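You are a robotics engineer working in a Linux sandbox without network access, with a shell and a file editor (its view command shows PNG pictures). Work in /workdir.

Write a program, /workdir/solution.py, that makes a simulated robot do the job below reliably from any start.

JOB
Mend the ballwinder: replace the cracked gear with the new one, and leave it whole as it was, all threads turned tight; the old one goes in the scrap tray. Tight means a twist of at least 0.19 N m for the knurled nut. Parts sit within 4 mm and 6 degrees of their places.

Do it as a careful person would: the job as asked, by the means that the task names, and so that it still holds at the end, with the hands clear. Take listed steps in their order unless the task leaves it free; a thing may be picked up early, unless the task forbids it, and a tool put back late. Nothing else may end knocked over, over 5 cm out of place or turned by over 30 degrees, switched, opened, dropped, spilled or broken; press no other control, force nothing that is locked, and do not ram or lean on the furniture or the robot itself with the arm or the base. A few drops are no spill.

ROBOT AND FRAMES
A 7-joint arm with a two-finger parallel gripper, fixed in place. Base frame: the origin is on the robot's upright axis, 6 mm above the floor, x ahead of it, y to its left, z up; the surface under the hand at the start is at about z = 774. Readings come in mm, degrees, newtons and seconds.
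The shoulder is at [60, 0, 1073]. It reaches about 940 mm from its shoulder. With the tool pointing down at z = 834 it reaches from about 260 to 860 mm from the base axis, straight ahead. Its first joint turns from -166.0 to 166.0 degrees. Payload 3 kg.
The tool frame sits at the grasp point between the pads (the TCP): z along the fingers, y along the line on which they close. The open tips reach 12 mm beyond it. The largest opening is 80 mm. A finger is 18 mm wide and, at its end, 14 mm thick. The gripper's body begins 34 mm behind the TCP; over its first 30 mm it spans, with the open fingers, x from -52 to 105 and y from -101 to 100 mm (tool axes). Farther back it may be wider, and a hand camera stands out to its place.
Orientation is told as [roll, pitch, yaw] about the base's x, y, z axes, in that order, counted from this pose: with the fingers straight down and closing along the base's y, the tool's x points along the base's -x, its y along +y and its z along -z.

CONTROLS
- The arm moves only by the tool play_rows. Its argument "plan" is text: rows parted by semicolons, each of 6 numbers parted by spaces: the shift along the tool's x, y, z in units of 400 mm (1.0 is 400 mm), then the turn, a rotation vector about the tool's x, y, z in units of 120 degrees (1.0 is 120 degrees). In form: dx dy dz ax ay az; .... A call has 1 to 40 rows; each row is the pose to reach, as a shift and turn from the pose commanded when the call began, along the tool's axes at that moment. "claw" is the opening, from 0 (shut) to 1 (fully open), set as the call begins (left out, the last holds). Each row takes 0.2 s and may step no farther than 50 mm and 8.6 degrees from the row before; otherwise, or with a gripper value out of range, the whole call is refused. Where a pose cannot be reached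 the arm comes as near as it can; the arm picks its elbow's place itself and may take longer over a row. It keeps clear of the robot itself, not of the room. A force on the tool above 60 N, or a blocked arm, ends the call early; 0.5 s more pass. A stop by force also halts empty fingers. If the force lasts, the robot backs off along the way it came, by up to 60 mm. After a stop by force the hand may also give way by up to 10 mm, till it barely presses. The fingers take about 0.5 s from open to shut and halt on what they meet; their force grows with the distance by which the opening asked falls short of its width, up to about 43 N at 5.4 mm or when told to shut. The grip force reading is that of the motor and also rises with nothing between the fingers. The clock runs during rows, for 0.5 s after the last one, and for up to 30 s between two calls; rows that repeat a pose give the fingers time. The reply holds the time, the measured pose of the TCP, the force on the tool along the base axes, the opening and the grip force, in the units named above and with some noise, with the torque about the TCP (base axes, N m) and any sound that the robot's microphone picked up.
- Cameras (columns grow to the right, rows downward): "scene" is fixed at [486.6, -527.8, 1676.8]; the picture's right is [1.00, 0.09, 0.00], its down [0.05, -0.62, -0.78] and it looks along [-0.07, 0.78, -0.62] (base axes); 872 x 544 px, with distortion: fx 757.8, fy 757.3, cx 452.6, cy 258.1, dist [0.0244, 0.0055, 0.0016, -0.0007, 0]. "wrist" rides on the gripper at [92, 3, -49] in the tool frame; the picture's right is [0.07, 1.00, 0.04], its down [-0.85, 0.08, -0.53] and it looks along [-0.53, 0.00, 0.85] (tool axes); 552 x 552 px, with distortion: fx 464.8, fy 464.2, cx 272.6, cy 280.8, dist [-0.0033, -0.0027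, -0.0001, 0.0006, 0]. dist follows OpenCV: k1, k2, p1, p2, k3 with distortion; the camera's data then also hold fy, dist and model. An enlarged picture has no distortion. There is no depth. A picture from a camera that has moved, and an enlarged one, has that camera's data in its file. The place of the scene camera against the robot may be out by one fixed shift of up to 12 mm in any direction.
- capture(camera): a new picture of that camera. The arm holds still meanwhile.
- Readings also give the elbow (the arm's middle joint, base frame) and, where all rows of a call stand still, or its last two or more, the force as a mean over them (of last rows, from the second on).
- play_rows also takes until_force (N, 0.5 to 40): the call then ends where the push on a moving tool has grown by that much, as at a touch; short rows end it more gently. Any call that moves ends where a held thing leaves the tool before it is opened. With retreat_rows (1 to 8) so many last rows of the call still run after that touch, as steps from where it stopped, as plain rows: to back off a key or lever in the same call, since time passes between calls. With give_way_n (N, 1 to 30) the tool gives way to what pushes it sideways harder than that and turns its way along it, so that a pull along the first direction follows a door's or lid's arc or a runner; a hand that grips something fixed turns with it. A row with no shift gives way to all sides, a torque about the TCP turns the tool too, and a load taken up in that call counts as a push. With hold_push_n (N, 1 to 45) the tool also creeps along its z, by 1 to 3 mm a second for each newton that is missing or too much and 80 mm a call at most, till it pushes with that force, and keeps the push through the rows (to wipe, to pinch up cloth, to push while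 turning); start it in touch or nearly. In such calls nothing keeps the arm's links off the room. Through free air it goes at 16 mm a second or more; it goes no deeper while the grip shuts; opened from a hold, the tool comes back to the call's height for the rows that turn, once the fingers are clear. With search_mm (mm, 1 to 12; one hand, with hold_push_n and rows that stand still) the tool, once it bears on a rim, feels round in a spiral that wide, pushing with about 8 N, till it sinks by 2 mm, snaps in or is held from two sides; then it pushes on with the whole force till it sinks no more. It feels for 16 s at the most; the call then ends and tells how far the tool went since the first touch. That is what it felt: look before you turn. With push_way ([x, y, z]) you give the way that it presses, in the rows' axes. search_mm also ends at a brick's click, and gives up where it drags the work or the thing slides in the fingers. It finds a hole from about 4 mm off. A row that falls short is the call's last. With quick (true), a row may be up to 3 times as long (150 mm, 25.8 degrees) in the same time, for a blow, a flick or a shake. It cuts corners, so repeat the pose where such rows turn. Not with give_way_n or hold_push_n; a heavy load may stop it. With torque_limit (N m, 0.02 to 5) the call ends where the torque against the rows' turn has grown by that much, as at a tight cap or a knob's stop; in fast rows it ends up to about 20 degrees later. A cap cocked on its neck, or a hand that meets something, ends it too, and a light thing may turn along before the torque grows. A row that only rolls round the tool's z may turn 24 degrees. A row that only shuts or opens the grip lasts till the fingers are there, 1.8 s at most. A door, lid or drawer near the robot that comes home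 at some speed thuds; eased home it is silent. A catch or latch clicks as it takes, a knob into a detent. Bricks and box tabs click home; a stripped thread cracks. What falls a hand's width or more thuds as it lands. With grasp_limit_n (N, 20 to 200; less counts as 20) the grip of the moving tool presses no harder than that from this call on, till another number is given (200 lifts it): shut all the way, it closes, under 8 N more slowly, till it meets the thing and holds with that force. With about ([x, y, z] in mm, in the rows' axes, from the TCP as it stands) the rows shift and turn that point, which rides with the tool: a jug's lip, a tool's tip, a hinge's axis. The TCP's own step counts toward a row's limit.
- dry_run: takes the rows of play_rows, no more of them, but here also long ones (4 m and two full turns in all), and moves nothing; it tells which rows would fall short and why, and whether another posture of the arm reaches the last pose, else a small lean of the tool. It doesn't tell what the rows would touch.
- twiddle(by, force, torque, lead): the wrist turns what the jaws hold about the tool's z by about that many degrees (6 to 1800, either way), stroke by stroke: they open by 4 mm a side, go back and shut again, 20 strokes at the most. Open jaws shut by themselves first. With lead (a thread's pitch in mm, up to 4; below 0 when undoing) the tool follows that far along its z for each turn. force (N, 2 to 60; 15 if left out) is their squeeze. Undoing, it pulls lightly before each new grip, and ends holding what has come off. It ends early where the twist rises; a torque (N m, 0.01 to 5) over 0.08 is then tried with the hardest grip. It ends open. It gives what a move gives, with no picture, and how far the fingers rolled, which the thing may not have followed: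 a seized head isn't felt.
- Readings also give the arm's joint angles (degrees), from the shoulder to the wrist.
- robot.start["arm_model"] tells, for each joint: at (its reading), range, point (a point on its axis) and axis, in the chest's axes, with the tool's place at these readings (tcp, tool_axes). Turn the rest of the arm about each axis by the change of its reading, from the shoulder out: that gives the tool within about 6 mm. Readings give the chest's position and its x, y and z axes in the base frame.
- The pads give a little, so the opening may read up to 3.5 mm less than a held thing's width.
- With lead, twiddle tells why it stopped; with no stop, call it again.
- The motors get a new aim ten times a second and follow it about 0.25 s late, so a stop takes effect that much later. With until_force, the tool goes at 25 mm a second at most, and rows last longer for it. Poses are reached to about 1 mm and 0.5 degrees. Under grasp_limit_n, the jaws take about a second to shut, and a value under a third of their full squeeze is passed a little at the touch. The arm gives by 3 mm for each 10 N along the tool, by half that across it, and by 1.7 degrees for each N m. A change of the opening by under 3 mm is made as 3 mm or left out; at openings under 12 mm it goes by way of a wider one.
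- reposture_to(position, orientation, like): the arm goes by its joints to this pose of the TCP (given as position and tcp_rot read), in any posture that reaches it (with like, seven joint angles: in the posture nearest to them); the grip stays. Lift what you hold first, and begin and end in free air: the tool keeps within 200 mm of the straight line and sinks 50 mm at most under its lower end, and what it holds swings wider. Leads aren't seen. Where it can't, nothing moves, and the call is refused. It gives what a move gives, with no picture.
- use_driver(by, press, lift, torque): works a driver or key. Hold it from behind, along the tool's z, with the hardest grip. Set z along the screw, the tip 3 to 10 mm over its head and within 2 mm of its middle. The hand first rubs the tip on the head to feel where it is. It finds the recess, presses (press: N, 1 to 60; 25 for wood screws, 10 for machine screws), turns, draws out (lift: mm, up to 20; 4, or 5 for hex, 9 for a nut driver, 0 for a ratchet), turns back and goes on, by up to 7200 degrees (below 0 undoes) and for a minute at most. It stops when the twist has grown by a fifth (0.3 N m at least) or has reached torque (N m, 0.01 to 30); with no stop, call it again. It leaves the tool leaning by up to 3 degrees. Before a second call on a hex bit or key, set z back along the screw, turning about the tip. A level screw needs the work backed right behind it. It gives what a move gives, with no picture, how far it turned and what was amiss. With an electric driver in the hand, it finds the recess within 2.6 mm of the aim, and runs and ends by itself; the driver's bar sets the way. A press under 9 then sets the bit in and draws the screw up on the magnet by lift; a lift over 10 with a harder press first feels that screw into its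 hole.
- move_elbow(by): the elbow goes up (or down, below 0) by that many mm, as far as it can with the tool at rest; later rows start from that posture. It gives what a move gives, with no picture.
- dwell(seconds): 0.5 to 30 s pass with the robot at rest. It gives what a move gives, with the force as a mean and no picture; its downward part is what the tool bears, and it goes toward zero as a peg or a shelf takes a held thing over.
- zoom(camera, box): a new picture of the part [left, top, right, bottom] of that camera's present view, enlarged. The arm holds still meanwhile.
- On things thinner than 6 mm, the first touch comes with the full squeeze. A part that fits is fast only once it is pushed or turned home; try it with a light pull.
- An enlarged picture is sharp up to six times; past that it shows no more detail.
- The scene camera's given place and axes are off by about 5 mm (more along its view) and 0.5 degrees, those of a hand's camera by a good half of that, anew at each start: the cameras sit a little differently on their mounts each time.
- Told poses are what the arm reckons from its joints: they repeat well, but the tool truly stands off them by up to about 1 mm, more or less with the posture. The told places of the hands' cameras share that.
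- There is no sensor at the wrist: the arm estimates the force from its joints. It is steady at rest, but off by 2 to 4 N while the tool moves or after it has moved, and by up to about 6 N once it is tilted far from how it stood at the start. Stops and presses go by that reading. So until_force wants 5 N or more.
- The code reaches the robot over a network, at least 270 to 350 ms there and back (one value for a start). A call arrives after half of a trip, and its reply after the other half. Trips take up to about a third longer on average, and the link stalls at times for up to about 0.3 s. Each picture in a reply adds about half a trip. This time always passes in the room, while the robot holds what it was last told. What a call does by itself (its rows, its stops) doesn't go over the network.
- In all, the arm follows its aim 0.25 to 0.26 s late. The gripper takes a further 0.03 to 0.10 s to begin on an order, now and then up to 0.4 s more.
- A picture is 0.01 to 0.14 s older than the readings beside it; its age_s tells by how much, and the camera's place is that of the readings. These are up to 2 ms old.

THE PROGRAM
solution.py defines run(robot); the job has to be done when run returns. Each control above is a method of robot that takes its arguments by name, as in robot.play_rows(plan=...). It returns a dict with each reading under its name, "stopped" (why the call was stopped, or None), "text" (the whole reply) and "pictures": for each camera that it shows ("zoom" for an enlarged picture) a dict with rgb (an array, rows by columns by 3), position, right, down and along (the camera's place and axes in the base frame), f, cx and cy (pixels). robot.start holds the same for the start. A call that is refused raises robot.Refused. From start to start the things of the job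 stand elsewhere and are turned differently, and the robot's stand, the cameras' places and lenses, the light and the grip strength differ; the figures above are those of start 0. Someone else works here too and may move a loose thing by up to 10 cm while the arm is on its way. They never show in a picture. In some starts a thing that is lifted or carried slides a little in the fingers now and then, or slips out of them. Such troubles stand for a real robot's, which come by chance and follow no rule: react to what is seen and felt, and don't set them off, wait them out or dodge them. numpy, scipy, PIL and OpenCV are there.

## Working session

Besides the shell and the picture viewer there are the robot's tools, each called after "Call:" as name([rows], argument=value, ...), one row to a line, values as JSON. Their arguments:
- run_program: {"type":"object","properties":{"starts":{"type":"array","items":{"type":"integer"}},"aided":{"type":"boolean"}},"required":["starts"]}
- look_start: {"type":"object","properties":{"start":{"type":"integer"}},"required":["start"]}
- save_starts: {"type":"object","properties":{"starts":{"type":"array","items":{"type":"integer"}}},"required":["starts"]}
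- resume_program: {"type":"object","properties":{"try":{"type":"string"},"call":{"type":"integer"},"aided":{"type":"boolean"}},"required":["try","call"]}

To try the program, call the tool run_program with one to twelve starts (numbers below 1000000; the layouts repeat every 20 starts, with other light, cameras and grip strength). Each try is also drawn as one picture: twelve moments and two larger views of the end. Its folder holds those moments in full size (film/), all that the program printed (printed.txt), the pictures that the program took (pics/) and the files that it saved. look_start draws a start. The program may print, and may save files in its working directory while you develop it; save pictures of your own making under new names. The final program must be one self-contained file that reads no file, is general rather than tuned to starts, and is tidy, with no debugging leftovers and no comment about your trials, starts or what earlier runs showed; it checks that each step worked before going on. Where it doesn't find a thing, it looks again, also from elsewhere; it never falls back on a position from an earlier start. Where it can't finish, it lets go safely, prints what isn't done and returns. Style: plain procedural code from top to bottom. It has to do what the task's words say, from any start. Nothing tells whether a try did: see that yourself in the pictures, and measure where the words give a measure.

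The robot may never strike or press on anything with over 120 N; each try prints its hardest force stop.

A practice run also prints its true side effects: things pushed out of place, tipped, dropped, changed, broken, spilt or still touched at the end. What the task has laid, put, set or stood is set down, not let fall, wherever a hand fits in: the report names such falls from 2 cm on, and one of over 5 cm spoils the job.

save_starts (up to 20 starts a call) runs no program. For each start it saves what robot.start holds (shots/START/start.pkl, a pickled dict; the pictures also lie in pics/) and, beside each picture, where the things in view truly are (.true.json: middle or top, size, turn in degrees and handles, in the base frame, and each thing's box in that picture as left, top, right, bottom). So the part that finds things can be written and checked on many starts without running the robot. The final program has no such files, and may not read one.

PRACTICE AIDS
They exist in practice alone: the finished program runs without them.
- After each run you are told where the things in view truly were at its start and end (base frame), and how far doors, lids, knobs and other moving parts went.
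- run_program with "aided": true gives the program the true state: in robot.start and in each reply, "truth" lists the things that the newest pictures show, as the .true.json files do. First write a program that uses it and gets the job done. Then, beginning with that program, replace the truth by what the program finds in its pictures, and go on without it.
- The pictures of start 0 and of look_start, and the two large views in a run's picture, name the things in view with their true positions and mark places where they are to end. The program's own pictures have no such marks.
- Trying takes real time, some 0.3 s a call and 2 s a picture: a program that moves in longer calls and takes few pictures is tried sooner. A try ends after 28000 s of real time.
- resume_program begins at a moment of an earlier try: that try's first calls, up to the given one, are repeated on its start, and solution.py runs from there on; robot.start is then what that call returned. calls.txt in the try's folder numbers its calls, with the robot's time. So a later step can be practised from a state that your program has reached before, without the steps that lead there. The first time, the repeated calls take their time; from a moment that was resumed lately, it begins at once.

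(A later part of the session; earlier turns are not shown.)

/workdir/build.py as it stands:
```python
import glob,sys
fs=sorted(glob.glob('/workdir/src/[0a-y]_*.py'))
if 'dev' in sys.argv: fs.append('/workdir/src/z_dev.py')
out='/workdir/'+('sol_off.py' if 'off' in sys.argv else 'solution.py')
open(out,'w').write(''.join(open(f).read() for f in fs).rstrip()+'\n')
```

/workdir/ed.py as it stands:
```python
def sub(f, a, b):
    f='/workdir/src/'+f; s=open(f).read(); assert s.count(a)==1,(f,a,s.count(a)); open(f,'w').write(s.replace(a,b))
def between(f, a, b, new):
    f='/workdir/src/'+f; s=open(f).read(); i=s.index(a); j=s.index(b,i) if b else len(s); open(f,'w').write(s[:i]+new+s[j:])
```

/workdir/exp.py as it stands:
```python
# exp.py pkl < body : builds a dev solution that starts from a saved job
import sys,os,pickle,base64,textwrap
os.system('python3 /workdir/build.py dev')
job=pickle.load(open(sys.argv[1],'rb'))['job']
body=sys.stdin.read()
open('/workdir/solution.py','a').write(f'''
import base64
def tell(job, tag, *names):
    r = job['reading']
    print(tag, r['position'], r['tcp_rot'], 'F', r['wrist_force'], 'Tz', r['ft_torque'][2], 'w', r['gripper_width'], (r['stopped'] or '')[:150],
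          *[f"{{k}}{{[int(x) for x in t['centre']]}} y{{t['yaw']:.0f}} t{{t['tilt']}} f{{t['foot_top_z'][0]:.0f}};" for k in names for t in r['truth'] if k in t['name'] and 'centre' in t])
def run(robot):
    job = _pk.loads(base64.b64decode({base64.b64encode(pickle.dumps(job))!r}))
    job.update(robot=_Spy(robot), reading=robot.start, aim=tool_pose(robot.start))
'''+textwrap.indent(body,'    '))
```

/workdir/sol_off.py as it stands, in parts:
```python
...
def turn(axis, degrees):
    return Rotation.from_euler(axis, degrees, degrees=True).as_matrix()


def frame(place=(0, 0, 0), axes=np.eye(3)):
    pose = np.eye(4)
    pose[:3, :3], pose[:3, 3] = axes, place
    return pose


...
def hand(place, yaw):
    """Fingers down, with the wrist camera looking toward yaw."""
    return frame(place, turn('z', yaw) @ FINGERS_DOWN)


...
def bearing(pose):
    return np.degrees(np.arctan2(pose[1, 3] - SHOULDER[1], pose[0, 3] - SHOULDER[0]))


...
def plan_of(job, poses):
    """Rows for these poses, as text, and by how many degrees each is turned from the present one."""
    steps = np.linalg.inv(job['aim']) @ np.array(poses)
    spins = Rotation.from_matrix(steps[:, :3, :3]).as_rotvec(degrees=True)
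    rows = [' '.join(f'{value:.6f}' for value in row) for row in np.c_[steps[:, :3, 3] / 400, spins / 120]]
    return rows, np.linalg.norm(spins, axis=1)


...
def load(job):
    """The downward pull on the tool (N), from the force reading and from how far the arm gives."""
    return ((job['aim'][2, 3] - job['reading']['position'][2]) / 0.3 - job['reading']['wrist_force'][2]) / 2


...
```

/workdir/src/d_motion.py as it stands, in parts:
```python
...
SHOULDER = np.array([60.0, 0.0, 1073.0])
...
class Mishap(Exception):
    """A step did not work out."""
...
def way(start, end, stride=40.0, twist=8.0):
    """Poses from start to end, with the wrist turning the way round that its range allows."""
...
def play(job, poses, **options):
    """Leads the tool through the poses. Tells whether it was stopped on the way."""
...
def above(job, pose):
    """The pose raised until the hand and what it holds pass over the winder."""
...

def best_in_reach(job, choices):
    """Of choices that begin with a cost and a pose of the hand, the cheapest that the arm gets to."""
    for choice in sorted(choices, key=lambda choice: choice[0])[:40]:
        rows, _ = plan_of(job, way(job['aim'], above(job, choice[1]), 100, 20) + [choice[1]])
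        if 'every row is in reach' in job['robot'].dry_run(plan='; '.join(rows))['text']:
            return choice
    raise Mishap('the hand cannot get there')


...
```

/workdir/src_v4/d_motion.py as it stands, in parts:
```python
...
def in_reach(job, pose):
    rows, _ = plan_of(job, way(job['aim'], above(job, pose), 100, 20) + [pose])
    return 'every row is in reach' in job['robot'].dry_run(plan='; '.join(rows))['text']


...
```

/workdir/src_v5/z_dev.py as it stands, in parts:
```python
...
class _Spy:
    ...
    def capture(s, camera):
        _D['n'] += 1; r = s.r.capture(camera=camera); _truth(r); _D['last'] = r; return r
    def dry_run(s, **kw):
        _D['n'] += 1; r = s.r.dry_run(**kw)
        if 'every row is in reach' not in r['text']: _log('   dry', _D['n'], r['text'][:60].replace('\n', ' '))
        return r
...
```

View /workdir/v/a.png

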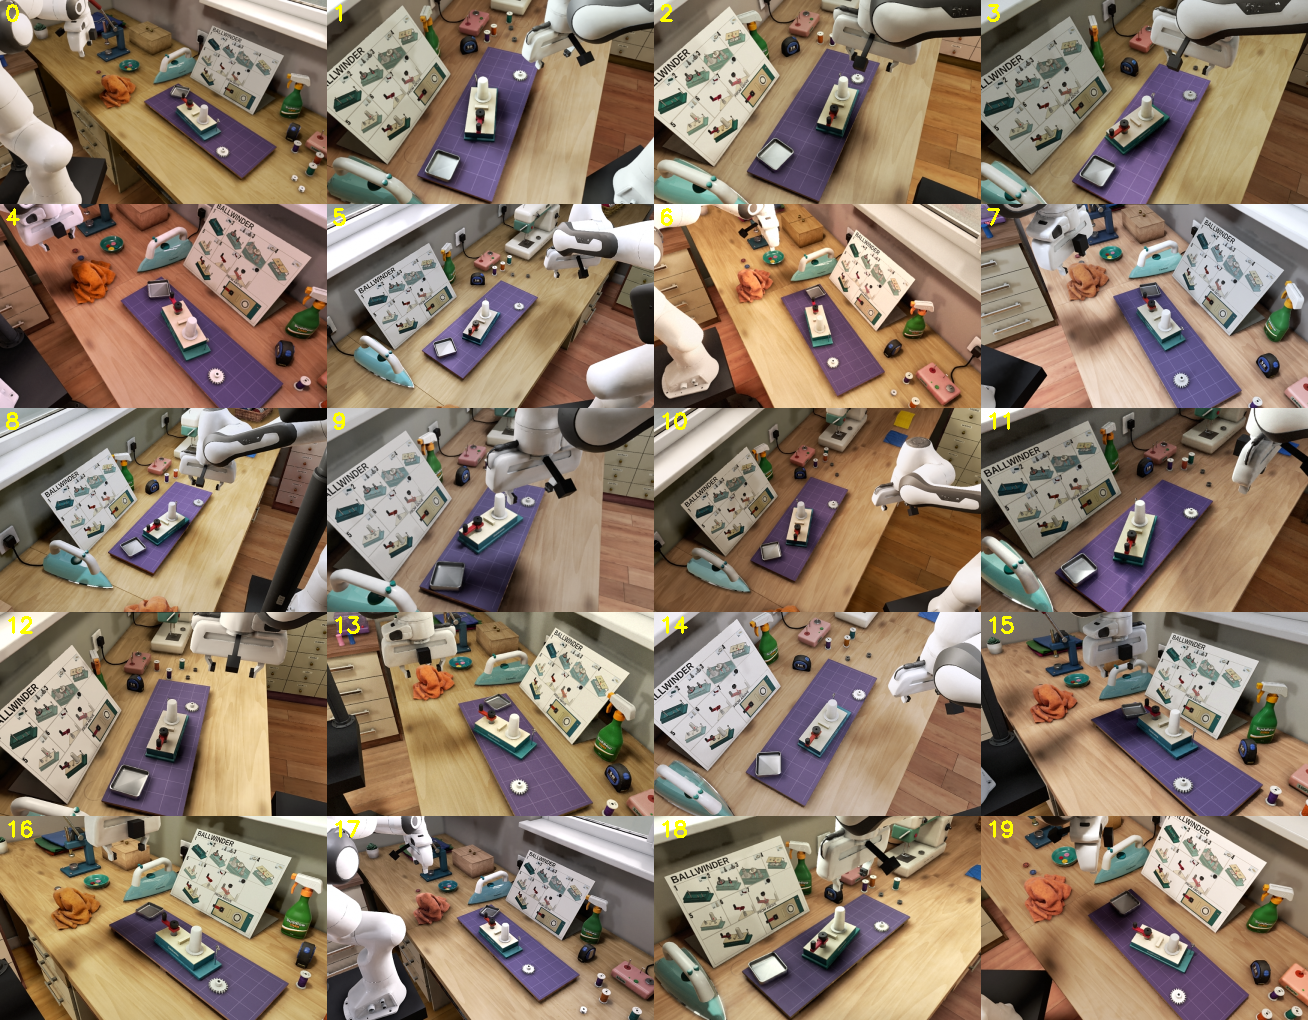

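```bash
cd /workdir && python3 - <<'E'
import json,numpy as np
def ray(f,u,v):
    c=json.load(open(f)); d=np.array(c['along'])+np.array(c['right'])*(u-c['cx'])/c['f']+np.array(c['down'])*(v-c['cy'])/c['f']
    return np.array(c['position']),d
k=872/327
R=[ray('shots/8/pics/000_scene.json',295*k,(560-408)*k),ray('shots/13/pics/000_scene.json',(345-327)*k,(745-612)*k),ray('shots/15/pics/000_scene.json',(1003-981)*k,(752-612)*k),ray('shots/4/pics/000_scene.json',7*k,(335-204)*k)]
A=[[d[1],-d[0]] for p,d in R]; b=[d[1]*p[0]-d[0]*p[1] for p,d in R]; m=np.linalg.lstsq(A,b,rcond=None)[0]; print(m)
for uv in ((700,330),(700,540),(860,290),(860,540)):
    p,d=ray('runs/036_start24/pics/000_scene.json',*uv); print([ (p+d*t).round() for t in (100,150,200,250)])
E
python3 exp.py runs/036_start24/p002.pkl <<'E'
print(robot.start['position'], robot.start['joint angles'], robot.start['elbow'])
s = job['aim']; b0 = bearing(s)
def at(b, r, z): return hand((60 + r * np.cos(np.radians(b)), r * np.sin(np.radians(b)), z), b - b0)
import re
for z in (900, 1000, 1080, 1160):
    for r in (300, 360, 420, 480, 540, 600):
        poses = [at(b0, max(r, 480), z), at(b0, r, z)] + [at(b, r, z) for b in range(115, 30, -5)]
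        t = robot.dry_run(plan='; '.join(plan_of(job, poses)[0]))['text']
        print(z, r, round(b0), t[:260].replace('\n', ' ').replace("the arm would meet the robot's body", 'body').replace('short by ', '').replace(' degrees', ''))
E
```

```text
[-159.91239136  164.71129969]
[array([-189.,  287., 1578.]), array([-155.,  293., 1538.]), array([-121.,  299., 1498.]), array([ -87.,  305., 1459.])]
[array([-206.,  275., 1560.]), array([-180.,  274., 1511.]), array([-155.,  274., 1462.]), array([-129.,  273., 1413.])]
[array([-173.,  273., 1581.]), array([-131.,  271., 1543.]), array([ -89.,  270., 1505.]), array([ -48.,  269., 1467.])]
[array([-193.,  258., 1560.]), array([-161.,  249., 1511.]), array([-129.,  240., 1462.]), array([ -97.,  231., 1413.])]
```

Call:
run_program(starts=[24], aided=true)

```text
start 24: the program ran to its end; ended at 8 s after 24 calls; force stops 0; side effects: none; picture: runs/037_start24/film.png
truly, at the start (base frame, mm): ballwinder base middle [285.0, 643.0, 839.0], turned -20.0 degrees; large gear middle [227.0, 664.0, 841.0], turned -20.0 degrees; new gear middle [473.0, 595.0, 809.0], turned -175.0 degrees; gear cover middle [273.0, 647.0, 845.0], turned -20.0 degrees; winding spool middle [320.0, 630.0, 881.0], turned -20.0 degrees; crank middle [205.0, 672.0, 877.0], turned 160.0 degrees; knurled nut middle [227.0, 664.0, 877.0], turned -20.0 degrees; scrap top [79.0, 709.0, 802.0], turned 144.0 degrees; small orange t-shirt middle [-165.0, 543.0, 806.0], its own corners (two of the hem, then the upper outer ends) [[-86.0, 538.0, 776.0], [-158.0, 538.0, 776.0], [-202.0, 647.0, 775.0], [-120.0, 460.0, 775.0]], the middle of its top edge [-245.0, 575.0, 779.0], 20% lying open
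truly, at the end (base frame, mm): ballwinder base middle [285.0, 643.0, 839.0], turned -20.0 degrees; large gear middle [227.0, 664.0, 841.0], turned -20.0 degrees; new gear middle [473.0, 595.0, 809.0], turned -175.0 degrees; gear cover middle [273.0, 647.0, 845.0], turned -20.0 degrees; winding spool middle [320.0, 630.0, 881.0], turned -20.0 degrees; crank middle [205.0, 672.0, 877.0], turned 160.0 degrees; knurled nut middle [227.0, 664.0, 877.0], turned -20.0 degrees; scrap top [79.0, 709.0, 802.0], turned 144.0 degrees; small orange t-shirt middle [-165.0, 543.0, 806.0], its own corners (two of the hem, then the upper outer ends) [[-86.0, 538.0, 776.0], [-158.0, 538.0, 776.0], [-202.0, 647.0, 775.0], [-120.0, 460.0, 775.0]], the middle of its top edge [-245.0, 575.0, 779.0], 20% lying open
, 16, 17, 18, 19 (row 6: body; 9.0 mm and 1.0; another posture of the arm reaches the last pose)
1000 540 122 would fall short: row 7, 8, 9, 10, 11, 12, 13, 14, 15, 16, 17, 18, 19 (row 7: body; 35.0 mm and 4.0; another posture of the arm reaches the last pose)
1000 600 122 would fall short: row 5, 6, 7, 8, 9, 10, 11, 12, 13, 14, 15, 16, 17, 18, 19 (row 5: body; 26.0 mm and 3.0; another posture of the arm reaches the last pose)
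1080 300 122 would fall short: row 2, 3, 4, 5, 6, 7, 8, 9, 10, 11, 12, 13, 14, 15, 16, 17, 18, 19 (row 2: body; 97.0 mm and 0.0; another posture of the arm reaches the last pose)
1080 360 122 would fall short: row 2, 3, 4, 5, 6, 7, 8, 9, 10, 11, 12, 13, 14, 15, 16, 17, 18, 19 (row 2: body; 38.0 mm and 0.0; another posture of the arm reaches the last pose)
1080 420 122 would fall short: row 5, 6, 7, 8, 9, 10, 11, 12, 13, 14, 15, 16, 17, 18, 19 (row 5: body; 24.0 mm and 3.0; another posture of the arm reaches the last pose)
1080 480 122 would fall short: row 6, 7, 8, 9, 10, 11, 12, 13, 14, 15, 16, 17, 18, 19 (row 6: body; 30.0 mm and 4.0; another posture of the arm reaches the last pose)
1080 540 122 would fall short: row 6, 7, 8, 9, 10, 11, 12, 13, 14, 15, 16, 17, 18, 19 (row 6: body; 12.0 mm and 1.0; another posture of the arm reaches the last pose)
1080 600 122 would fall short: row 4, 5, 6, 7, 8, 9, 10, 11, 12, 13, 14, 15, 16, 17, 18, 19 (row 4: body; 9.0 mm and 1.0; another posture of the arm reaches the last pose)
1160 300 122 would fall short: row 2, 3, 4, 5, 6, 7, 8, 9, 10, 11, 12, 13, 14, 15, 16, 17, 18, 19 (row 2: body; 97.0 mm and 0.0; another posture of the arm reaches the last pose)
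1160 360 122 would fall short: row 2, 3, 4, 5, 6, 7, 8, 9, 10, 11, 12, 13, 14, 15, 16, 17, 18, 19 (row 2: body; 37.0 mm and 0.0; another posture of the arm reaches the last pose)
1160 420 122 would fall short: row 5, 6, 7, 8, 9, 10, 11, 12, 13, 14, 15, 16, 17, 18, 19 (row 5: body; 37.0 mm and 5.0; another posture of the arm reaches the last pose)
1160 480 122 would fall short: row 6, 7, 8, 9, 10, 11, 12, 13, 14, 15, 16, 17, 18, 19 (row 6: body; 20.0 mm and 2.0; another posture of the arm reaches the last pose)
1160 540 122 would fall short: row 6, 7, 8, 9, 10, 11, 12, 13, 14, 15, 16, 17, 18, 19 (row 6: body; 47.0 mm and 5.0; another posture of the arm reaches the last pose)
1160 600 122 would fall short: row 4, 5, 6, 7, 8, 9, 10, 11, 12, 13, 14, 15, 16, 17, 18, 19 (row 4: body; 52.0 mm and 6.0; another posture of the arm reaches the last pose)
```

```bash
cd /workdir && sed -E 's/row ([0-9]+), [0-9, ]+/row \1.. /' runs/037_start24/printed.txt | head -12 | cut -c1-200
```

```text
[-161.3, 349.9, 1068.1] [57.9, -44.2, 56.3, 140.6, 37.5, 72.0, 91.8] [-97.9, -121.9, 1331.8]
900 300 122 would fall short: row 2.. (row 2: body; 98.0 mm and 0.0; another posture of the arm reaches the last pose)
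900 360 122 would fall short: row 2.. (row 2: body; 38.0 mm and 0.0; another posture of the arm reaches the last pose)
900 420 122 would fall short: row 5.. (row 5: body; 12.0 mm and 2.0; another posture of the arm reaches the last pose)
900 480 122 would fall short: row 6.. (row 6: body; 9.0 mm and 1.0; another posture of the arm reaches the last pose)
900 540 122 would fall short: row 7.. (row 7: body; 24.0 mm and 3.0; another posture of the arm reaches the last pose)
900 600 122 would fall short: row 5.. (row 5: body; 9.0 mm and 1.0; another posture of the arm reaches the last pose)
1000 300 122 would fall short: row 2.. (row 2: body; 97.0 mm and 0.0; another posture of the arm reaches the last pose)
1000 360 122 would fall short: row 2.. (row 2: body; 37.0 mm and 0.0; another posture of the arm reaches the last pose)
1000 420 122 would fall short: row 5.. (row 5: body; 24.0 mm and 3.0; another posture of the arm reaches the last pose)
1000 480 122 would fall short: row 6.. (row 6: body; 9.0 mm and 1.0; another posture of the arm reaches the last pose)
1000 540 122 would fall short: row 7.. (row 7: body; 35.0 mm and 4.0; another posture of the arm reaches the last pose)
```

```bash
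cd /workdir && python3 exp.py runs/036_start24/p002.pkl <<'E'
def show(r): print(r['position'], r['tcp_rot'], r['joint angles'], r['elbow'], r['stopped'], r['text'][-150:].replace('\n', ' '))
for like in ([70, -15, 0, 125, 0, 70, -45], None):
    try:
        show(robot.reposture_to(position=[215, 450, 1090], orientation=[0, 0, 70], **({'like': like} if like else {})))
        break
    except robot.Refused as e: print('refused', e)
robot.capture(camera='scene')
E
```

```text
(no output)
```

Call:
run_program(starts=[24], aided=true)

```text
start 24: the program ran to its end; ended at 1 s after 3 calls; force stops 0; side effects: none; picture: runs/038_start24/film.png
truly, at the start (base frame, mm): ballwinder base middle [285.0, 643.0, 839.0], turned -20.0 degrees; large gear middle [227.0, 664.0, 841.0], turned -20.0 degrees; new gear middle [473.0, 595.0, 809.0], turned -175.0 degrees; gear cover middle [273.0, 647.0, 845.0], turned -20.0 degrees; winding spool middle [320.0, 630.0, 881.0], turned -20.0 degrees; crank middle [205.0, 672.0, 877.0], turned 160.0 degrees; knurled nut middle [227.0, 664.0, 877.0], turned -20.0 degrees; scrap top [79.0, 709.0, 802.0], turned 144.0 degrees; small orange t-shirt middle [-165.0, 543.0, 806.0], its own corners (two of the hem, then the upper outer ends) [[-86.0, 538.0, 776.0], [-158.0, 538.0, 776.0], [-202.0, 647.0, 775.0], [-120.0, 460.0, 775.0]], the middle of its top edge [-245.0, 575.0, 779.0], 20% lying open
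truly, at the end (base frame, mm): ballwinder base middle [285.0, 643.0, 839.0], turned -20.0 degrees; large gear middle [227.0, 664.0, 841.0], turned -20.0 degrees; new gear middle [473.0, 595.0, 809.0], turned -175.0 degrees; gear cover middle [273.0, 647.0, 845.0], turned -20.0 degrees; winding spool middle [320.0, 630.0, 881.0], turned -20.0 degrees; crank middle [205.0, 672.0, 877.0], turned 160.0 degrees; knurled nut middle [227.0, 664.0, 877.0], turned -20.0 degrees; scrap top [79.0, 709.0, 802.0], turned 144.0 degrees; small orange t-shirt middle [-165.0, 543.0, 806.0], its own corners (two of the hem, then the upper outer ends) [[-86.0, 538.0, 776.0], [-158.0, 538.0, 776.0], [-202.0, 647.0, 775.0], [-120.0, 460.0, 775.0]], the middle of its top edge [-245.0, 575.0, 779.0], 20% lying open
refused it found no way there; nothing moved
refused it found no way there; nothing moved
```

Call:
save_starts(starts=[24,44,64,84,104,23,43,63,22,42,28,48,32,52,33,53,35,55,36,56])

```text
shots/24: start.pkl, pics/000_scene.true.json, pics/000_wrist.true.json
shots/44: start.pkl, pics/000_scene.true.json, pics/000_wrist.true.json
shots/64: start.pkl, pics/000_scene.true.json, pics/000_wrist.true.json
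shots/84: start.pkl, pics/000_scene.true.json, pics/000_wrist.true.json
shots/104: start.pkl, pics/000_scene.true.json, pics/000_wrist.true.json
shots/23: start.pkl, pics/000_scene.true.json, pics/000_wrist.true.json
shots/43: start.pkl, pics/000_scene.true.json, pics/000_wrist.true.json
shots/63: start.pkl, pics/000_scene.true.json, pics/000_wrist.true.json
shots/22: start.pkl, pics/000_scene.true.json, pics/000_wrist.true.json
shots/42: start.pkl, pics/000_scene.true.json, pics/000_wrist.true.json
shots/28: start.pkl, pics/000_scene.true.json, pics/000_wrist.true.json
shots/48: start.pkl, pics/000_scene.true.json, pics/000_wrist.true.json
shots/32: start.pkl, pics/000_scene.true.json, pics/000_wrist.true.json
shots/52: start.pkl, pics/000_scene.true.json, pics/000_wrist.true.json
shots/33: start.pkl, pics/000_scene.true.json, pics/000_wrist.true.json
shots/53: start.pkl, pics/000_scene.true.json, pics/000_wrist.true.json
shots/35: start.pkl, pics/000_scene.true.json, pics/000_wrist.true.json
shots/55: start.pkl, pics/000_scene.true.json, pics/000_wrist.true.json
shots/36: start.pkl, pics/000_scene.true.json, pics/000_wrist.true.json
shots/56: start.pkl, pics/000_scene.true.json, pics/000_wrist.true.json
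```

```bash
cd /workdir && cat > st.py <<'E'
import pickle,glob,json,numpy as np,sys
rows=[]
for s in sorted(int(f.split('/')[1]) for f in glob.glob('shots/*/start.pkl')):
    d=pickle.load(open(f'shots/{s}/start.pkl','rb')); p=d['position']
    rows.append((round(np.degrees(np.arctan2(p[1],p[0]-60))),round(np.hypot(p[0]-60,p[1])),s,np.round(p).astype(int).tolist(),np.round(d['joint angles']).astype(int).tolist(),np.round(d['elbow']).astype(int).tolist()))
print(len(rows))
for r in sorted(rows,reverse=True)[:int(sys.argv[1])]: print(*r)
print(sorted(r[1] for r in rows)[:8], min(r[0] for r in rows), max(r[1] for r in rows))
E
python3 st.py 12; python3 - <<'E'
import cv2,numpy as np
S=[24, 44, 64, 84, 104, 23, 43, 63, 22, 42, 28, 48, 32, 52, 33, 53, 35, 55, 36, 56]
ims=[cv2.resize(cv2.imread(f'/workdir/shots/{s}/pics/000_scene.png'),(327,204),interpolation=cv2.INTER_AREA) for s in S]
for s,i in zip(S,ims): cv2.putText(i,str(s),(5,20),0,0.7,(0,255,255),2)
cv2.imwrite('/workdir/v/a.png',np.vstack([np.hstack(ims[k:k+4]) for k in range(0,20,4)]))
E
```

```text
40
122 414 24 [-161, 350, 1068] [58, -44, 56, 141, 38, 72, 92] [-98, -122, 1332]
115 516 4 [-154, 469, 1045] [73, -5, 41, 127, 4, 57, 112] [18, 49, 1393]
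113 505 64 [-138, 465, 1095] [83, -9, 29, 124, 5, 64, 109] [23, 25, 1397]
111 476 84 [-107, 446, 1087] [80, -15, 29, 131, 8, 63, 104] [19, -4, 1397]
111 452 36 [-103, 421, 1063] [89, -17, 21, 137, 7, 59, 106] [30, -19, 1398]
110 502 63 [-108, 473, 1120] [65, -13, 42, 122, 10, 68, 102] [5, 12, 1395]
107 524 56 [-94, 500, 1142] [41, -14, 60, 115, 13, 72, 97] [-17, 28, 1389]
104 390 33 [-32, 379, 1089] [72, -33, 29, 144, 17, 66, 89] [-13, -92, 1378]
96 550 43 [5, 547, 1068] [94, 1, 1, 118, 0, 61, 96] [52, 86, 1388]
96 490 28 [10, 488, 1064] [52, -12, 42, 130, 10, 60, 88] [12, 27, 1395]
95 458 32 [20, 456, 1129] [59, -21, 32, 129, 12, 70, 85] [-3, -20, 1393]
91 459 48 [49, 458, 1055] [59, -16, 31, 137, 10, 58, 84] [13, 3, 1396]
[327, 354, 358, 359, 360, 361, 390, 402] -41 550
```

View /workdir/v/a.png

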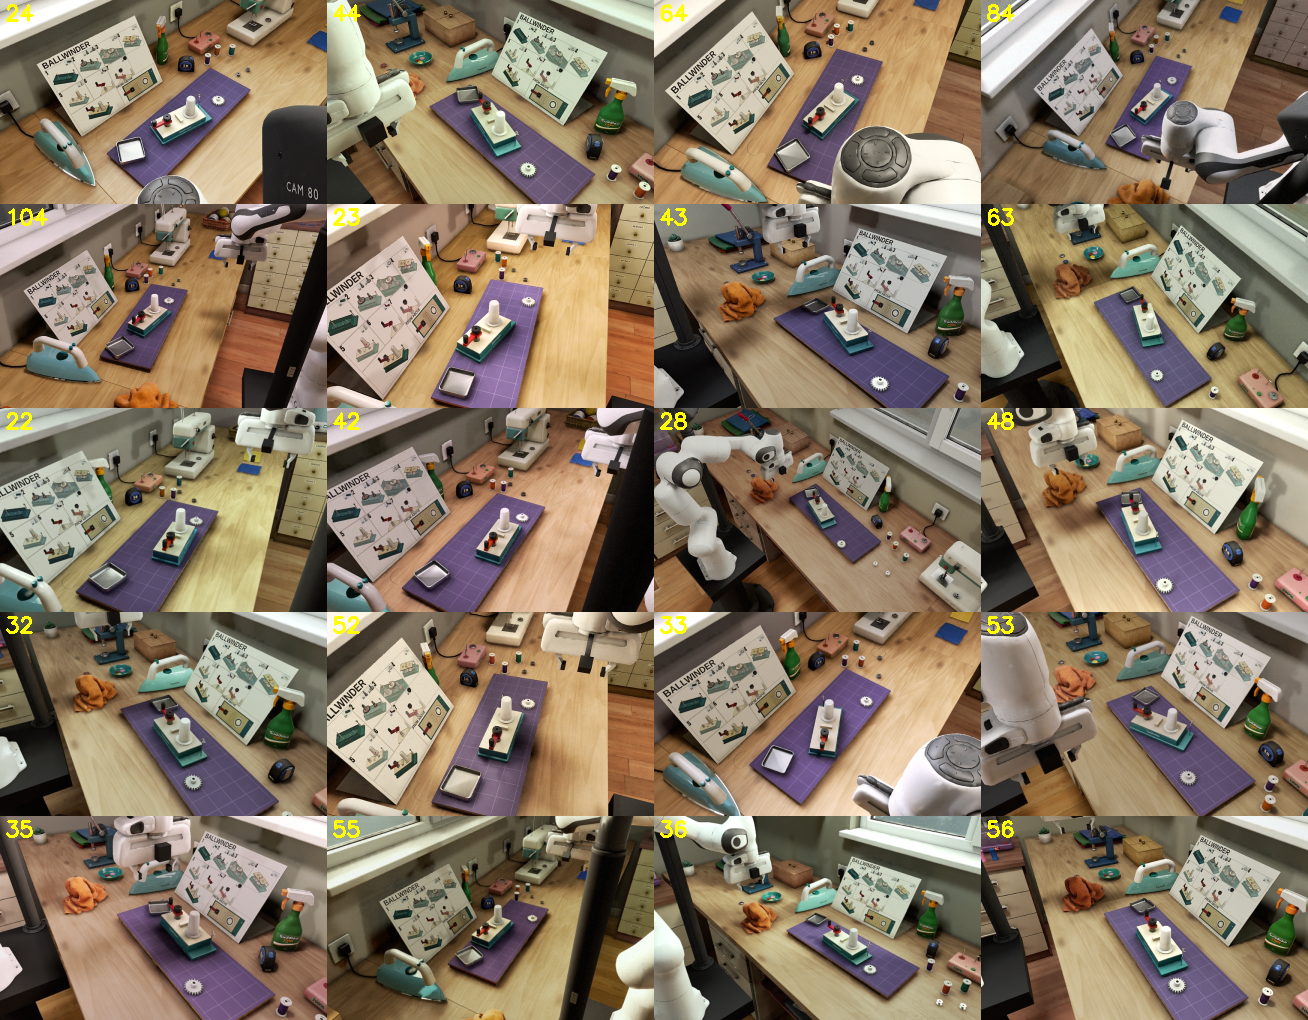

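```bash
cd /workdir && python3 - <<'E'
import json,numpy as np,pickle
def ray(s,u,v,k=872/327):
    c=json.load(open(f'shots/{s}/pics/000_scene.json')); u=u%327*k; v=v%204*k
    d=np.array(c['along'])+np.array(c['right'])*(u-c['cx'])/c['f']+np.array(c['down'])*(v-c['cy'])/c['f']
    return np.array(c['position']),d/np.linalg.norm(d[:2])
R=[ray(43,688,348),ray(63,1012,330),ray(32,32,730),ray(36,703,950),ray(55,603,950),ray(104,292,385),ray(42,612,590),ray(8,295,560),ray(13,345,745),ray(15,1003,752)]
A=np.array([[d[1],-d[0]] for p,d in R]); b=np.array([d[1]*p[0]-d[0]*p[1] for p,d in R]); m=np.linalg.lstsq(A,b,rcond=None)[0]; print(m,(A@m-b).round())
for p,d in R: print((p+d*((m-p[:2])@d[:2])).round())
d=pickle.load(open('shots/24/start.pkl','rb')); print(d['arm_model'])
E
python3 - <<'E'
import cv2,numpy as np
cv2.imwrite('/workdir/v/a.png',np.hstack([cv2.imread('/workdir/shots/84/pics/000_scene.png')[:,400:],cv2.imread('/workdir/shots/28/pics/000_scene.png')[:,:400],cv2.imread('/workdir/shots/36/pics/000_scene.png')[:,:400]]))
E
```

```text
[-71.19767898 142.50423757] [-10.  68.   7. -16.  -3. -25.  24.   2. -37. -14.]
[-70. 152. 778.]
[-63.  75. 791.]
[-70. 136. 788.]
[-67. 158. 883.]
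[ -71.  139. 1161.]
[-80. 119. 934.]
[ -70.  167. 1116.]
[ -71.  144. 1118.]
[-79. 179. 694.]
[-70. 156. 757.]
{'at': [57.89, -44.16, 56.3, 140.58, 37.49, 71.97, 91.75], 'range': [[-164.0, 164.0], [-99.0, 99.0], [-164.0, 164.0], [6.0, 174.0], [-164.0, 164.0], [-33.0, 179.0], [-209.0, 119.0]], 'point': [[60.0, 0.0, 0.0], [60.0, 0.0, 0.0], [-57.0, -186.5, 226.7], [-97.7, -122.2, 258.6], [-158.9, 261.7, 202.2], [-158.9, 261.7, 202.2], [-161.4, 349.7, 95.3]], 'axis': [[0.0, 0.0, 1.0], [-0.847, 0.5315, 0.0], [-0.3703, -0.5901, 0.7174], [-0.7872, -0.2107, -0.5796], [-0.0271, 0.9507, -0.3088], [-0.9996, -0.0288, -0.0009], [0.0009, 0.0008, -1.0]], 'slides': [False, False, False, False, False, False, False], 'tcp': [-161.3, 349.8, -4.7], 'tool_axes': [[-1.0, 0.0018, -0.0009], [0.0018, 1.0, 0.0008], [0.0009, 0.0008, -1.0]]}
```

View /workdir/v/a.png

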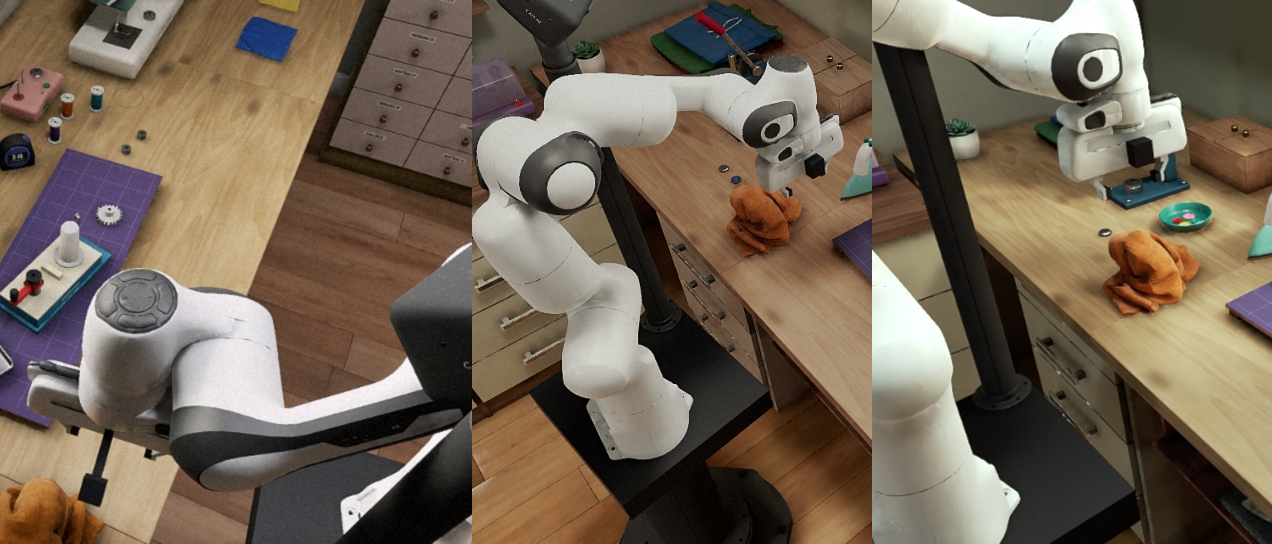

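```bash
cd /workdir && python3 - <<'E'
from ed import *
sub('d_motion.py','''def best_in_reach(job, choices):
    """Of choices that begin with a cost and a pose of the hand, the cheapest that the arm gets to."""
    for choice in sorted(choices, key=lambda choice: choice[0])[:40]:
        rows, _ = plan_of(job, way(job['aim'], above(job, choice[1]), 100, 20) + [choice[1]])
        if 'every row is in reach' in job['robot'].dry_run(plan='; '.join(rows))['text']:
            return choice
    raise Mishap('the hand cannot get there')
''','''def in_reach(job, poses):
    return 'every row is in reach' in job['robot'].dry_run(plan='; '.join(plan_of(job, poses)[0]))['text']


def best_in_reach(job, choices):
    """Of choices that begin with a cost and a pose of the hand, the cheapest that the arm gets to."""
    for choice in sorted(choices, key=lambda choice: choice[0])[:40]:
        if in_reach(job, way(job['aim'], above(job, choice[1]), 100, 20) + [choice[1]]):
            return choice
    raise Mishap('the hand cannot get there')


def swung(heading, pitch):
    """The hand's pose with the arm half stretched toward the heading and raised at the shoulder by the pitch."""
    return frame(SHOULDER, turn('yz', (-pitch, heading))) @ hand((560, 0, 80), 0)


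def face_work(job, heading):
    """Where the mast on the robot's stand is between the arm and the work, lifts the arm over it."""
    start = bearing(job['aim'])
    stretch, headings = way(job['aim'], swung(start, 0)), np.linspace(start, heading, 20)
    if not in_reach(job, stretch[::3] + [swung(angle, 0) for angle in headings]):
        play(job, stretch + [swung(start, pitch) for pitch in range(0, 72, 4)] + [swung(angle, 72) for angle in headings]
             + [swung(heading, pitch) for pitch in range(68, -1, -4)])
''')
E
python3 exp.py runs/036_start24/p002.pkl <<'E'
face_work(job, 70)
print(job['reading']['joint angles'])
robot.capture(camera='scene')
E
```

```text
(no output)
```

Call:
run_program(starts=[24], aided=true)

```text
start 24: the program ran to its end; ended at 6 s after 3 calls; force stops 0; side effects: none; picture: runs/040_start24/film.png
truly, at the start (base frame, mm): ballwinder base middle [285.0, 643.0, 839.0], turned -20.0 degrees; large gear middle [227.0, 664.0, 841.0], turned -20.0 degrees; new gear middle [473.0, 595.0, 809.0], turned -175.0 degrees; gear cover middle [273.0, 647.0, 845.0], turned -20.0 degrees; winding spool middle [320.0, 630.0, 881.0], turned -20.0 degrees; crank middle [205.0, 672.0, 877.0], turned 160.0 degrees; knurled nut middle [227.0, 664.0, 877.0], turned -20.0 degrees; scrap top [79.0, 709.0, 802.0], turned 144.0 degrees; small orange t-shirt middle [-165.0, 543.0, 806.0], its own corners (two of the hem, then the upper outer ends) [[-86.0, 538.0, 776.0], [-158.0, 538.0, 776.0], [-202.0, 647.0, 775.0], [-120.0, 460.0, 775.0]], the middle of its top edge [-245.0, 575.0, 779.0], 20% lying open
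truly, at the end (base frame, mm): ballwinder base middle [285.0, 643.0, 839.0], turned -20.0 degrees; new gear middle [473.0, 595.0, 809.0], turned -175.0 degrees; gear cover middle [273.0, 647.0, 845.0], turned -20.0 degrees; winding spool middle [320.0, 630.0, 881.0], turned -20.0 degrees
[26.8, -52.5, 57.0, 102.9, 52.2, 95.3, -35.3]
```

```bash
cd /workdir && cut -c1-400 runs/039_start24/log.txt
```

```text
cut: runs/039_start24/log.txt: No such file or directory
```

```bash
cd /workdir && cut -c1-400 runs/040_start24/log.txt
```

```text
   dry 1 would fall short: row 13, 14, 15, 16, 17, 18, 19, 20, 21, 22
2 rows 40 {} t 5.9 [-220.0, 443.4, 1283.8] [-0.1, -13.8, 122.2] F [0.4, -1.4, 0.8] Tz 0.04 w 79.9 ["out of reach, approached as far as the arm can: row 21 (row 21: the arm would meet the robot's body; short by 22.0 mm and 2.0 degrees)"]
```

View /workdir/runs/040_start24/film.png

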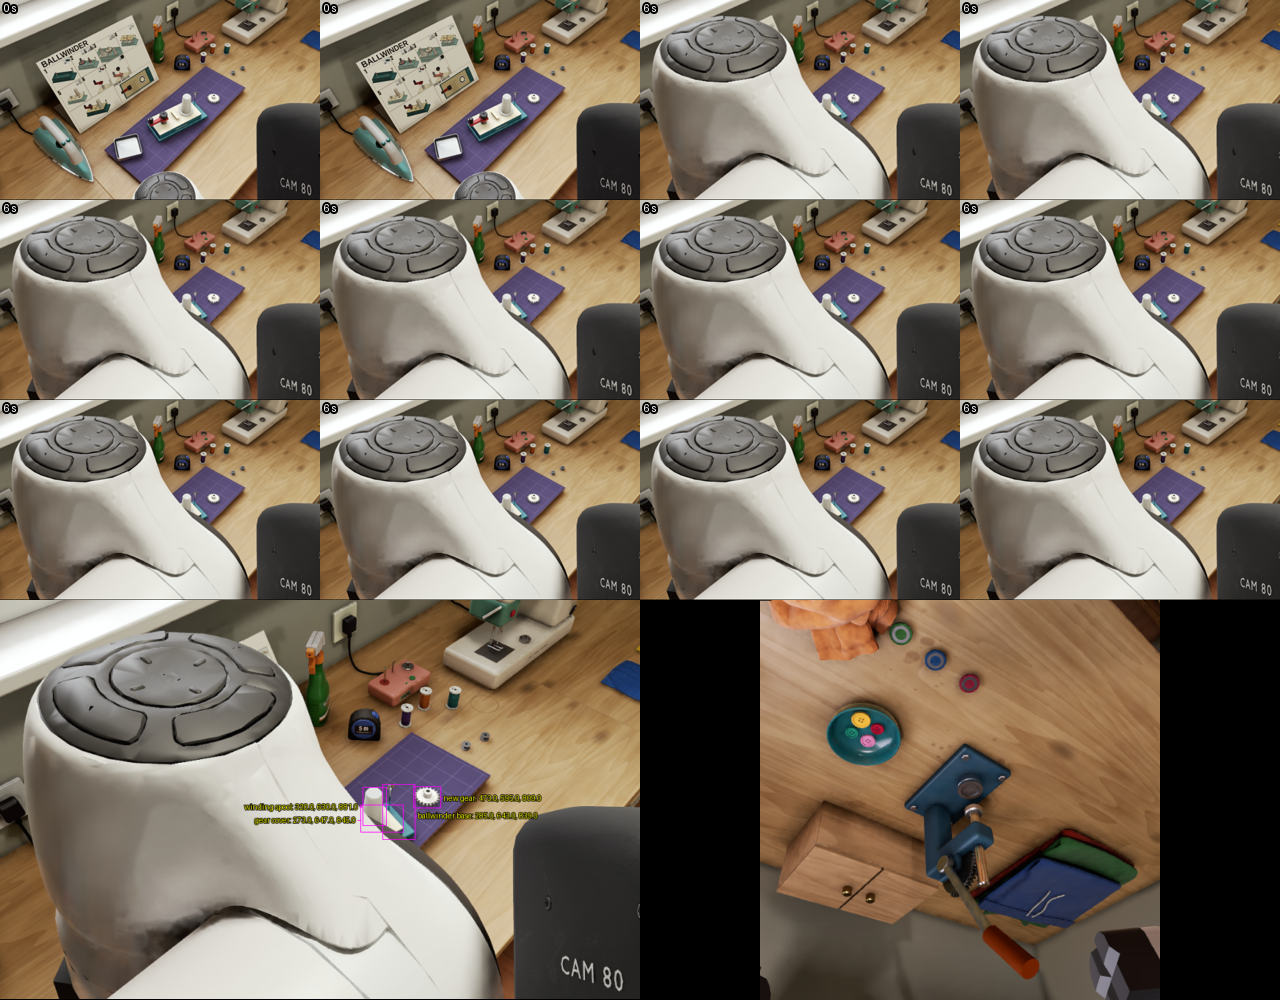

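```bash
cd /workdir && python3 exp.py runs/036_start24/p002.pkl <<'E'
import re
start = bearing(job['aim'])
def sw(h, p, r): return frame(SHOULDER, turn('yz', (-p, h))) @ hand((r, 0, 80), 0)
for r in (560, 680):
  for away in (20, 40):
    for top in (50, 60, 72, 85):
        poses = [sw(start, 0, r), sw(start + away, 0, r)] + [sw(start + away, p, r) for p in np.linspace(0, top, 9)[1:]] + [sw(h, top, r) for h in np.linspace(start + away, 60, 11)[1:]] + [sw(60, p, r) for p in np.linspace(top, 0, 9)[1:]]
        t = robot.dry_run(plan='; '.join(plan_of(job, poses)[0]))['text']
        print(r, away, top, re.sub(r', [0-9, ]+', '..', t[:260]).replace('\n', ' ')[:90])
E
```

```text
(no output)
```

Call:
run_program(starts=[24], aided=true)

```text
start 24: the program ran to its end; ended at 5 s after 16 calls; force stops 0; side effects: none; picture: runs/041_start24/film.png
truly, at the start (base frame, mm): ballwinder base middle [285.0, 643.0, 839.0], turned -20.0 degrees; large gear middle [227.0, 664.0, 841.0], turned -20.0 degrees; new gear middle [473.0, 595.0, 809.0], turned -175.0 degrees; gear cover middle [273.0, 647.0, 845.0], turned -20.0 degrees; winding spool middle [320.0, 630.0, 881.0], turned -20.0 degrees; crank middle [205.0, 672.0, 877.0], turned 160.0 degrees; knurled nut middle [227.0, 664.0, 877.0], turned -20.0 degrees; scrap top [79.0, 709.0, 802.0], turned 144.0 degrees; small orange t-shirt middle [-165.0, 543.0, 806.0], its own corners (two of the hem, then the upper outer ends) [[-86.0, 538.0, 776.0], [-158.0, 538.0, 776.0], [-202.0, 647.0, 775.0], [-120.0, 460.0, 775.0]], the middle of its top edge [-245.0, 575.0, 779.0], 20% lying open
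truly, at the end (base frame, mm): ballwinder base middle [285.0, 643.0, 839.0], turned -20.0 degrees; large gear middle [227.0, 664.0, 841.0], turned -20.0 degrees; new gear middle [473.0, 595.0, 809.0], turned -175.0 degrees; gear cover middle [273.0, 647.0, 845.0], turned -20.0 degrees; winding spool middle [320.0, 630.0, 881.0], turned -20.0 degrees; crank middle [205.0, 672.0, 877.0], turned 160.0 degrees; knurled nut middle [227.0, 664.0, 877.0], turned -20.0 degrees; scrap top [79.0, 709.0, 802.0], turned 144.0 degrees; small orange t-shirt middle [-165.0, 543.0, 806.0], its own corners (two of the hem, then the upper outer ends) [[-86.0, 538.0, 776.0], [-158.0, 538.0, 776.0], [-202.0, 647.0, 775.0], [-120.0, 460.0, 775.0]], the middle of its top edge [-245.0, 575.0, 779.0], 20% lying open
560 20 50 would fall short: row 5..(row 5: the arm would meet the robot's body; short by 5.0 mm and 
560 20 60 would fall short: row 5..(row 5: the arm would meet the robot's body; short by 43.0 mm and
560 20 72 would fall short: row 5..(row 5: the arm would meet the robot's body; short by 86.0 mm and
560 20 85 would fall short: row 4..(row 4: the arm would meet the robot's body; short by 31.0 mm and
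560 40 50 would fall short: row 9..(row 9: the arm would meet the robot's body; short by 59.0 mm and
560 40 60 would fall short: row 8..(row 8: the arm would meet the robot's body; short by 71.0 mm and
560 40 72 would fall short: row 7..(row 7: the arm would meet the robot's body; short by 72.0 mm and
560 40 85 would fall short: row 6..(row 6: the arm would meet the robot's body; short by 47.0 mm and
680 20 50 would fall short: row 1..(row 1: the arm would meet the robot's body; short by 42.0 mm and
680 20 60 would fall short: row 1..(row 1: the arm would meet the robot's body; short by 42.0 mm and
680 20 72 would fall short: row 1..(row 1: the arm would meet the robot's body; short by 42.0 mm and
680 20 85 would fall short: row 1..(row 1: the arm would meet the robot's body; short by 42.0 mm and
680 40 50 would fall short: row 1..(row 1: the arm would meet the robot's body; short by 42.0 mm and
680 40 60 would fall short: row 1..(row 1: the arm would meet the robot's body; short by 42.0 mm and
680 40 72 would fall short: row 1..(row 1: the arm would meet the robot's body; short by 42.0 mm and
680 40 85 would fall short: row 1..(row 1: the arm would meet the robot's body; short by 42.0 mm and
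```

```bash
cd /workdir && python3 exp.py runs/036_start24/p002.pkl <<'E'
for heading, pitch in ((160, 0), (160, 40), (160, 80), (110, 80), (60, 80), (60, 40), (60, 0)):
    try:
        r = robot.reposture_to(position=swung(heading, pitch)[:3, 3].tolist(), orientation=[0, -pitch, heading], like=[heading, -pitch, 0, 105, 0, 75, -45])
        print(heading, pitch, r['time'], r['position'], r['tcp_rot'], r['joint angles'], r['elbow'], r['stopped'])
    except robot.Refused as e: print(heading, pitch, 'refused', e)
E
```

```text
(no output)
```

Call:
run_program(starts=[24], aided=true)

```text
start 24: the program ran to its end; ended at 18 s after 7 calls; force stops 0; side effects: none; picture: runs/042_start24/film.png
truly, at the start (base frame, mm): ballwinder base middle [285.0, 643.0, 839.0], turned -20.0 degrees; large gear middle [227.0, 664.0, 841.0], turned -20.0 degrees; new gear middle [473.0, 595.0, 809.0], turned -175.0 degrees; gear cover middle [273.0, 647.0, 845.0], turned -20.0 degrees; winding spool middle [320.0, 630.0, 881.0], turned -20.0 degrees; crank middle [205.0, 672.0, 877.0], turned 160.0 degrees; knurled nut middle [227.0, 664.0, 877.0], turned -20.0 degrees; scrap top [79.0, 709.0, 802.0], turned 144.0 degrees; small orange t-shirt middle [-165.0, 543.0, 806.0], its own corners (two of the hem, then the upper outer ends) [[-86.0, 538.0, 776.0], [-158.0, 538.0, 776.0], [-202.0, 647.0, 775.0], [-120.0, 460.0, 775.0]], the middle of its top edge [-245.0, 575.0, 779.0], 20% lying open
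truly, at the end (base frame, mm): ballwinder base middle [285.0, 643.0, 839.0], turned -20.0 degrees; large gear middle [227.0, 664.0, 841.0], turned -20.0 degrees; new gear middle [473.0, 595.0, 809.0], turned -175.0 degrees; gear cover middle [273.0, 647.0, 845.0], turned -20.0 degrees; winding spool middle [320.0, 630.0, 881.0], turned -20.0 degrees; crank middle [205.0, 672.0, 877.0], turned 160.0 degrees; knurled nut middle [227.0, 664.0, 877.0], turned -20.0 degrees; scrap top [79.0, 709.0, 802.0], turned 144.0 degrees; purple project board middle [320.0, 648.0, 786.0], turned -4.0 degrees
160 0 3.6 [-465.9, 191.7, 1152.9] [-0.1, 0.2, 160.1] [148.3, -0.3, 11.7, 106.7, 0.0, 73.8, -0.1] [-15.8, 26.9, 1389.1] None
160 40 refused it found no way there; nothing moved
160 80 9.1 [42.4, 6.5, 1638.9] [0.0, -79.8, 160.1] [34.8, -46.0, -24.3, 100.0, 105.3, 147.6, -44.7] [-64.0, -128.1, 1347.3] None
110 80 10.8 [53.3, 17.4, 1638.7] [-0.6, -80.1, 110.6] [18.5, -58.7, -24.6, 100.1, 78.8, 122.4, -45.7] [-148.0, -106.0, 1301.0] None
60 80 12.7 [69.7, 15.6, 1638.0] [-0.2, -80.3, 60.2] [-13.3, -66.0, -21.2, 101.5, 65.4, 107.7, -41.6] [-197.1, 29.9, 1271.9] None
60 40 15.0 [248.7, 326.8, 1494.1] [0.0, -40.1, 59.9] [35.1, -42.0, 11.3, 106.5, 16.8, 75.5, -12.1] [-72.8, -74.0, 1362.0] None
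60 0 17.4 [340.2, 485.4, 1152.3] [-0.2, -0.1, 60.0] [51.4, -0.4, 8.7, 106.9, -0.1, 73.4, 0.0] [100.1, 70.1, 1389.9] None
```

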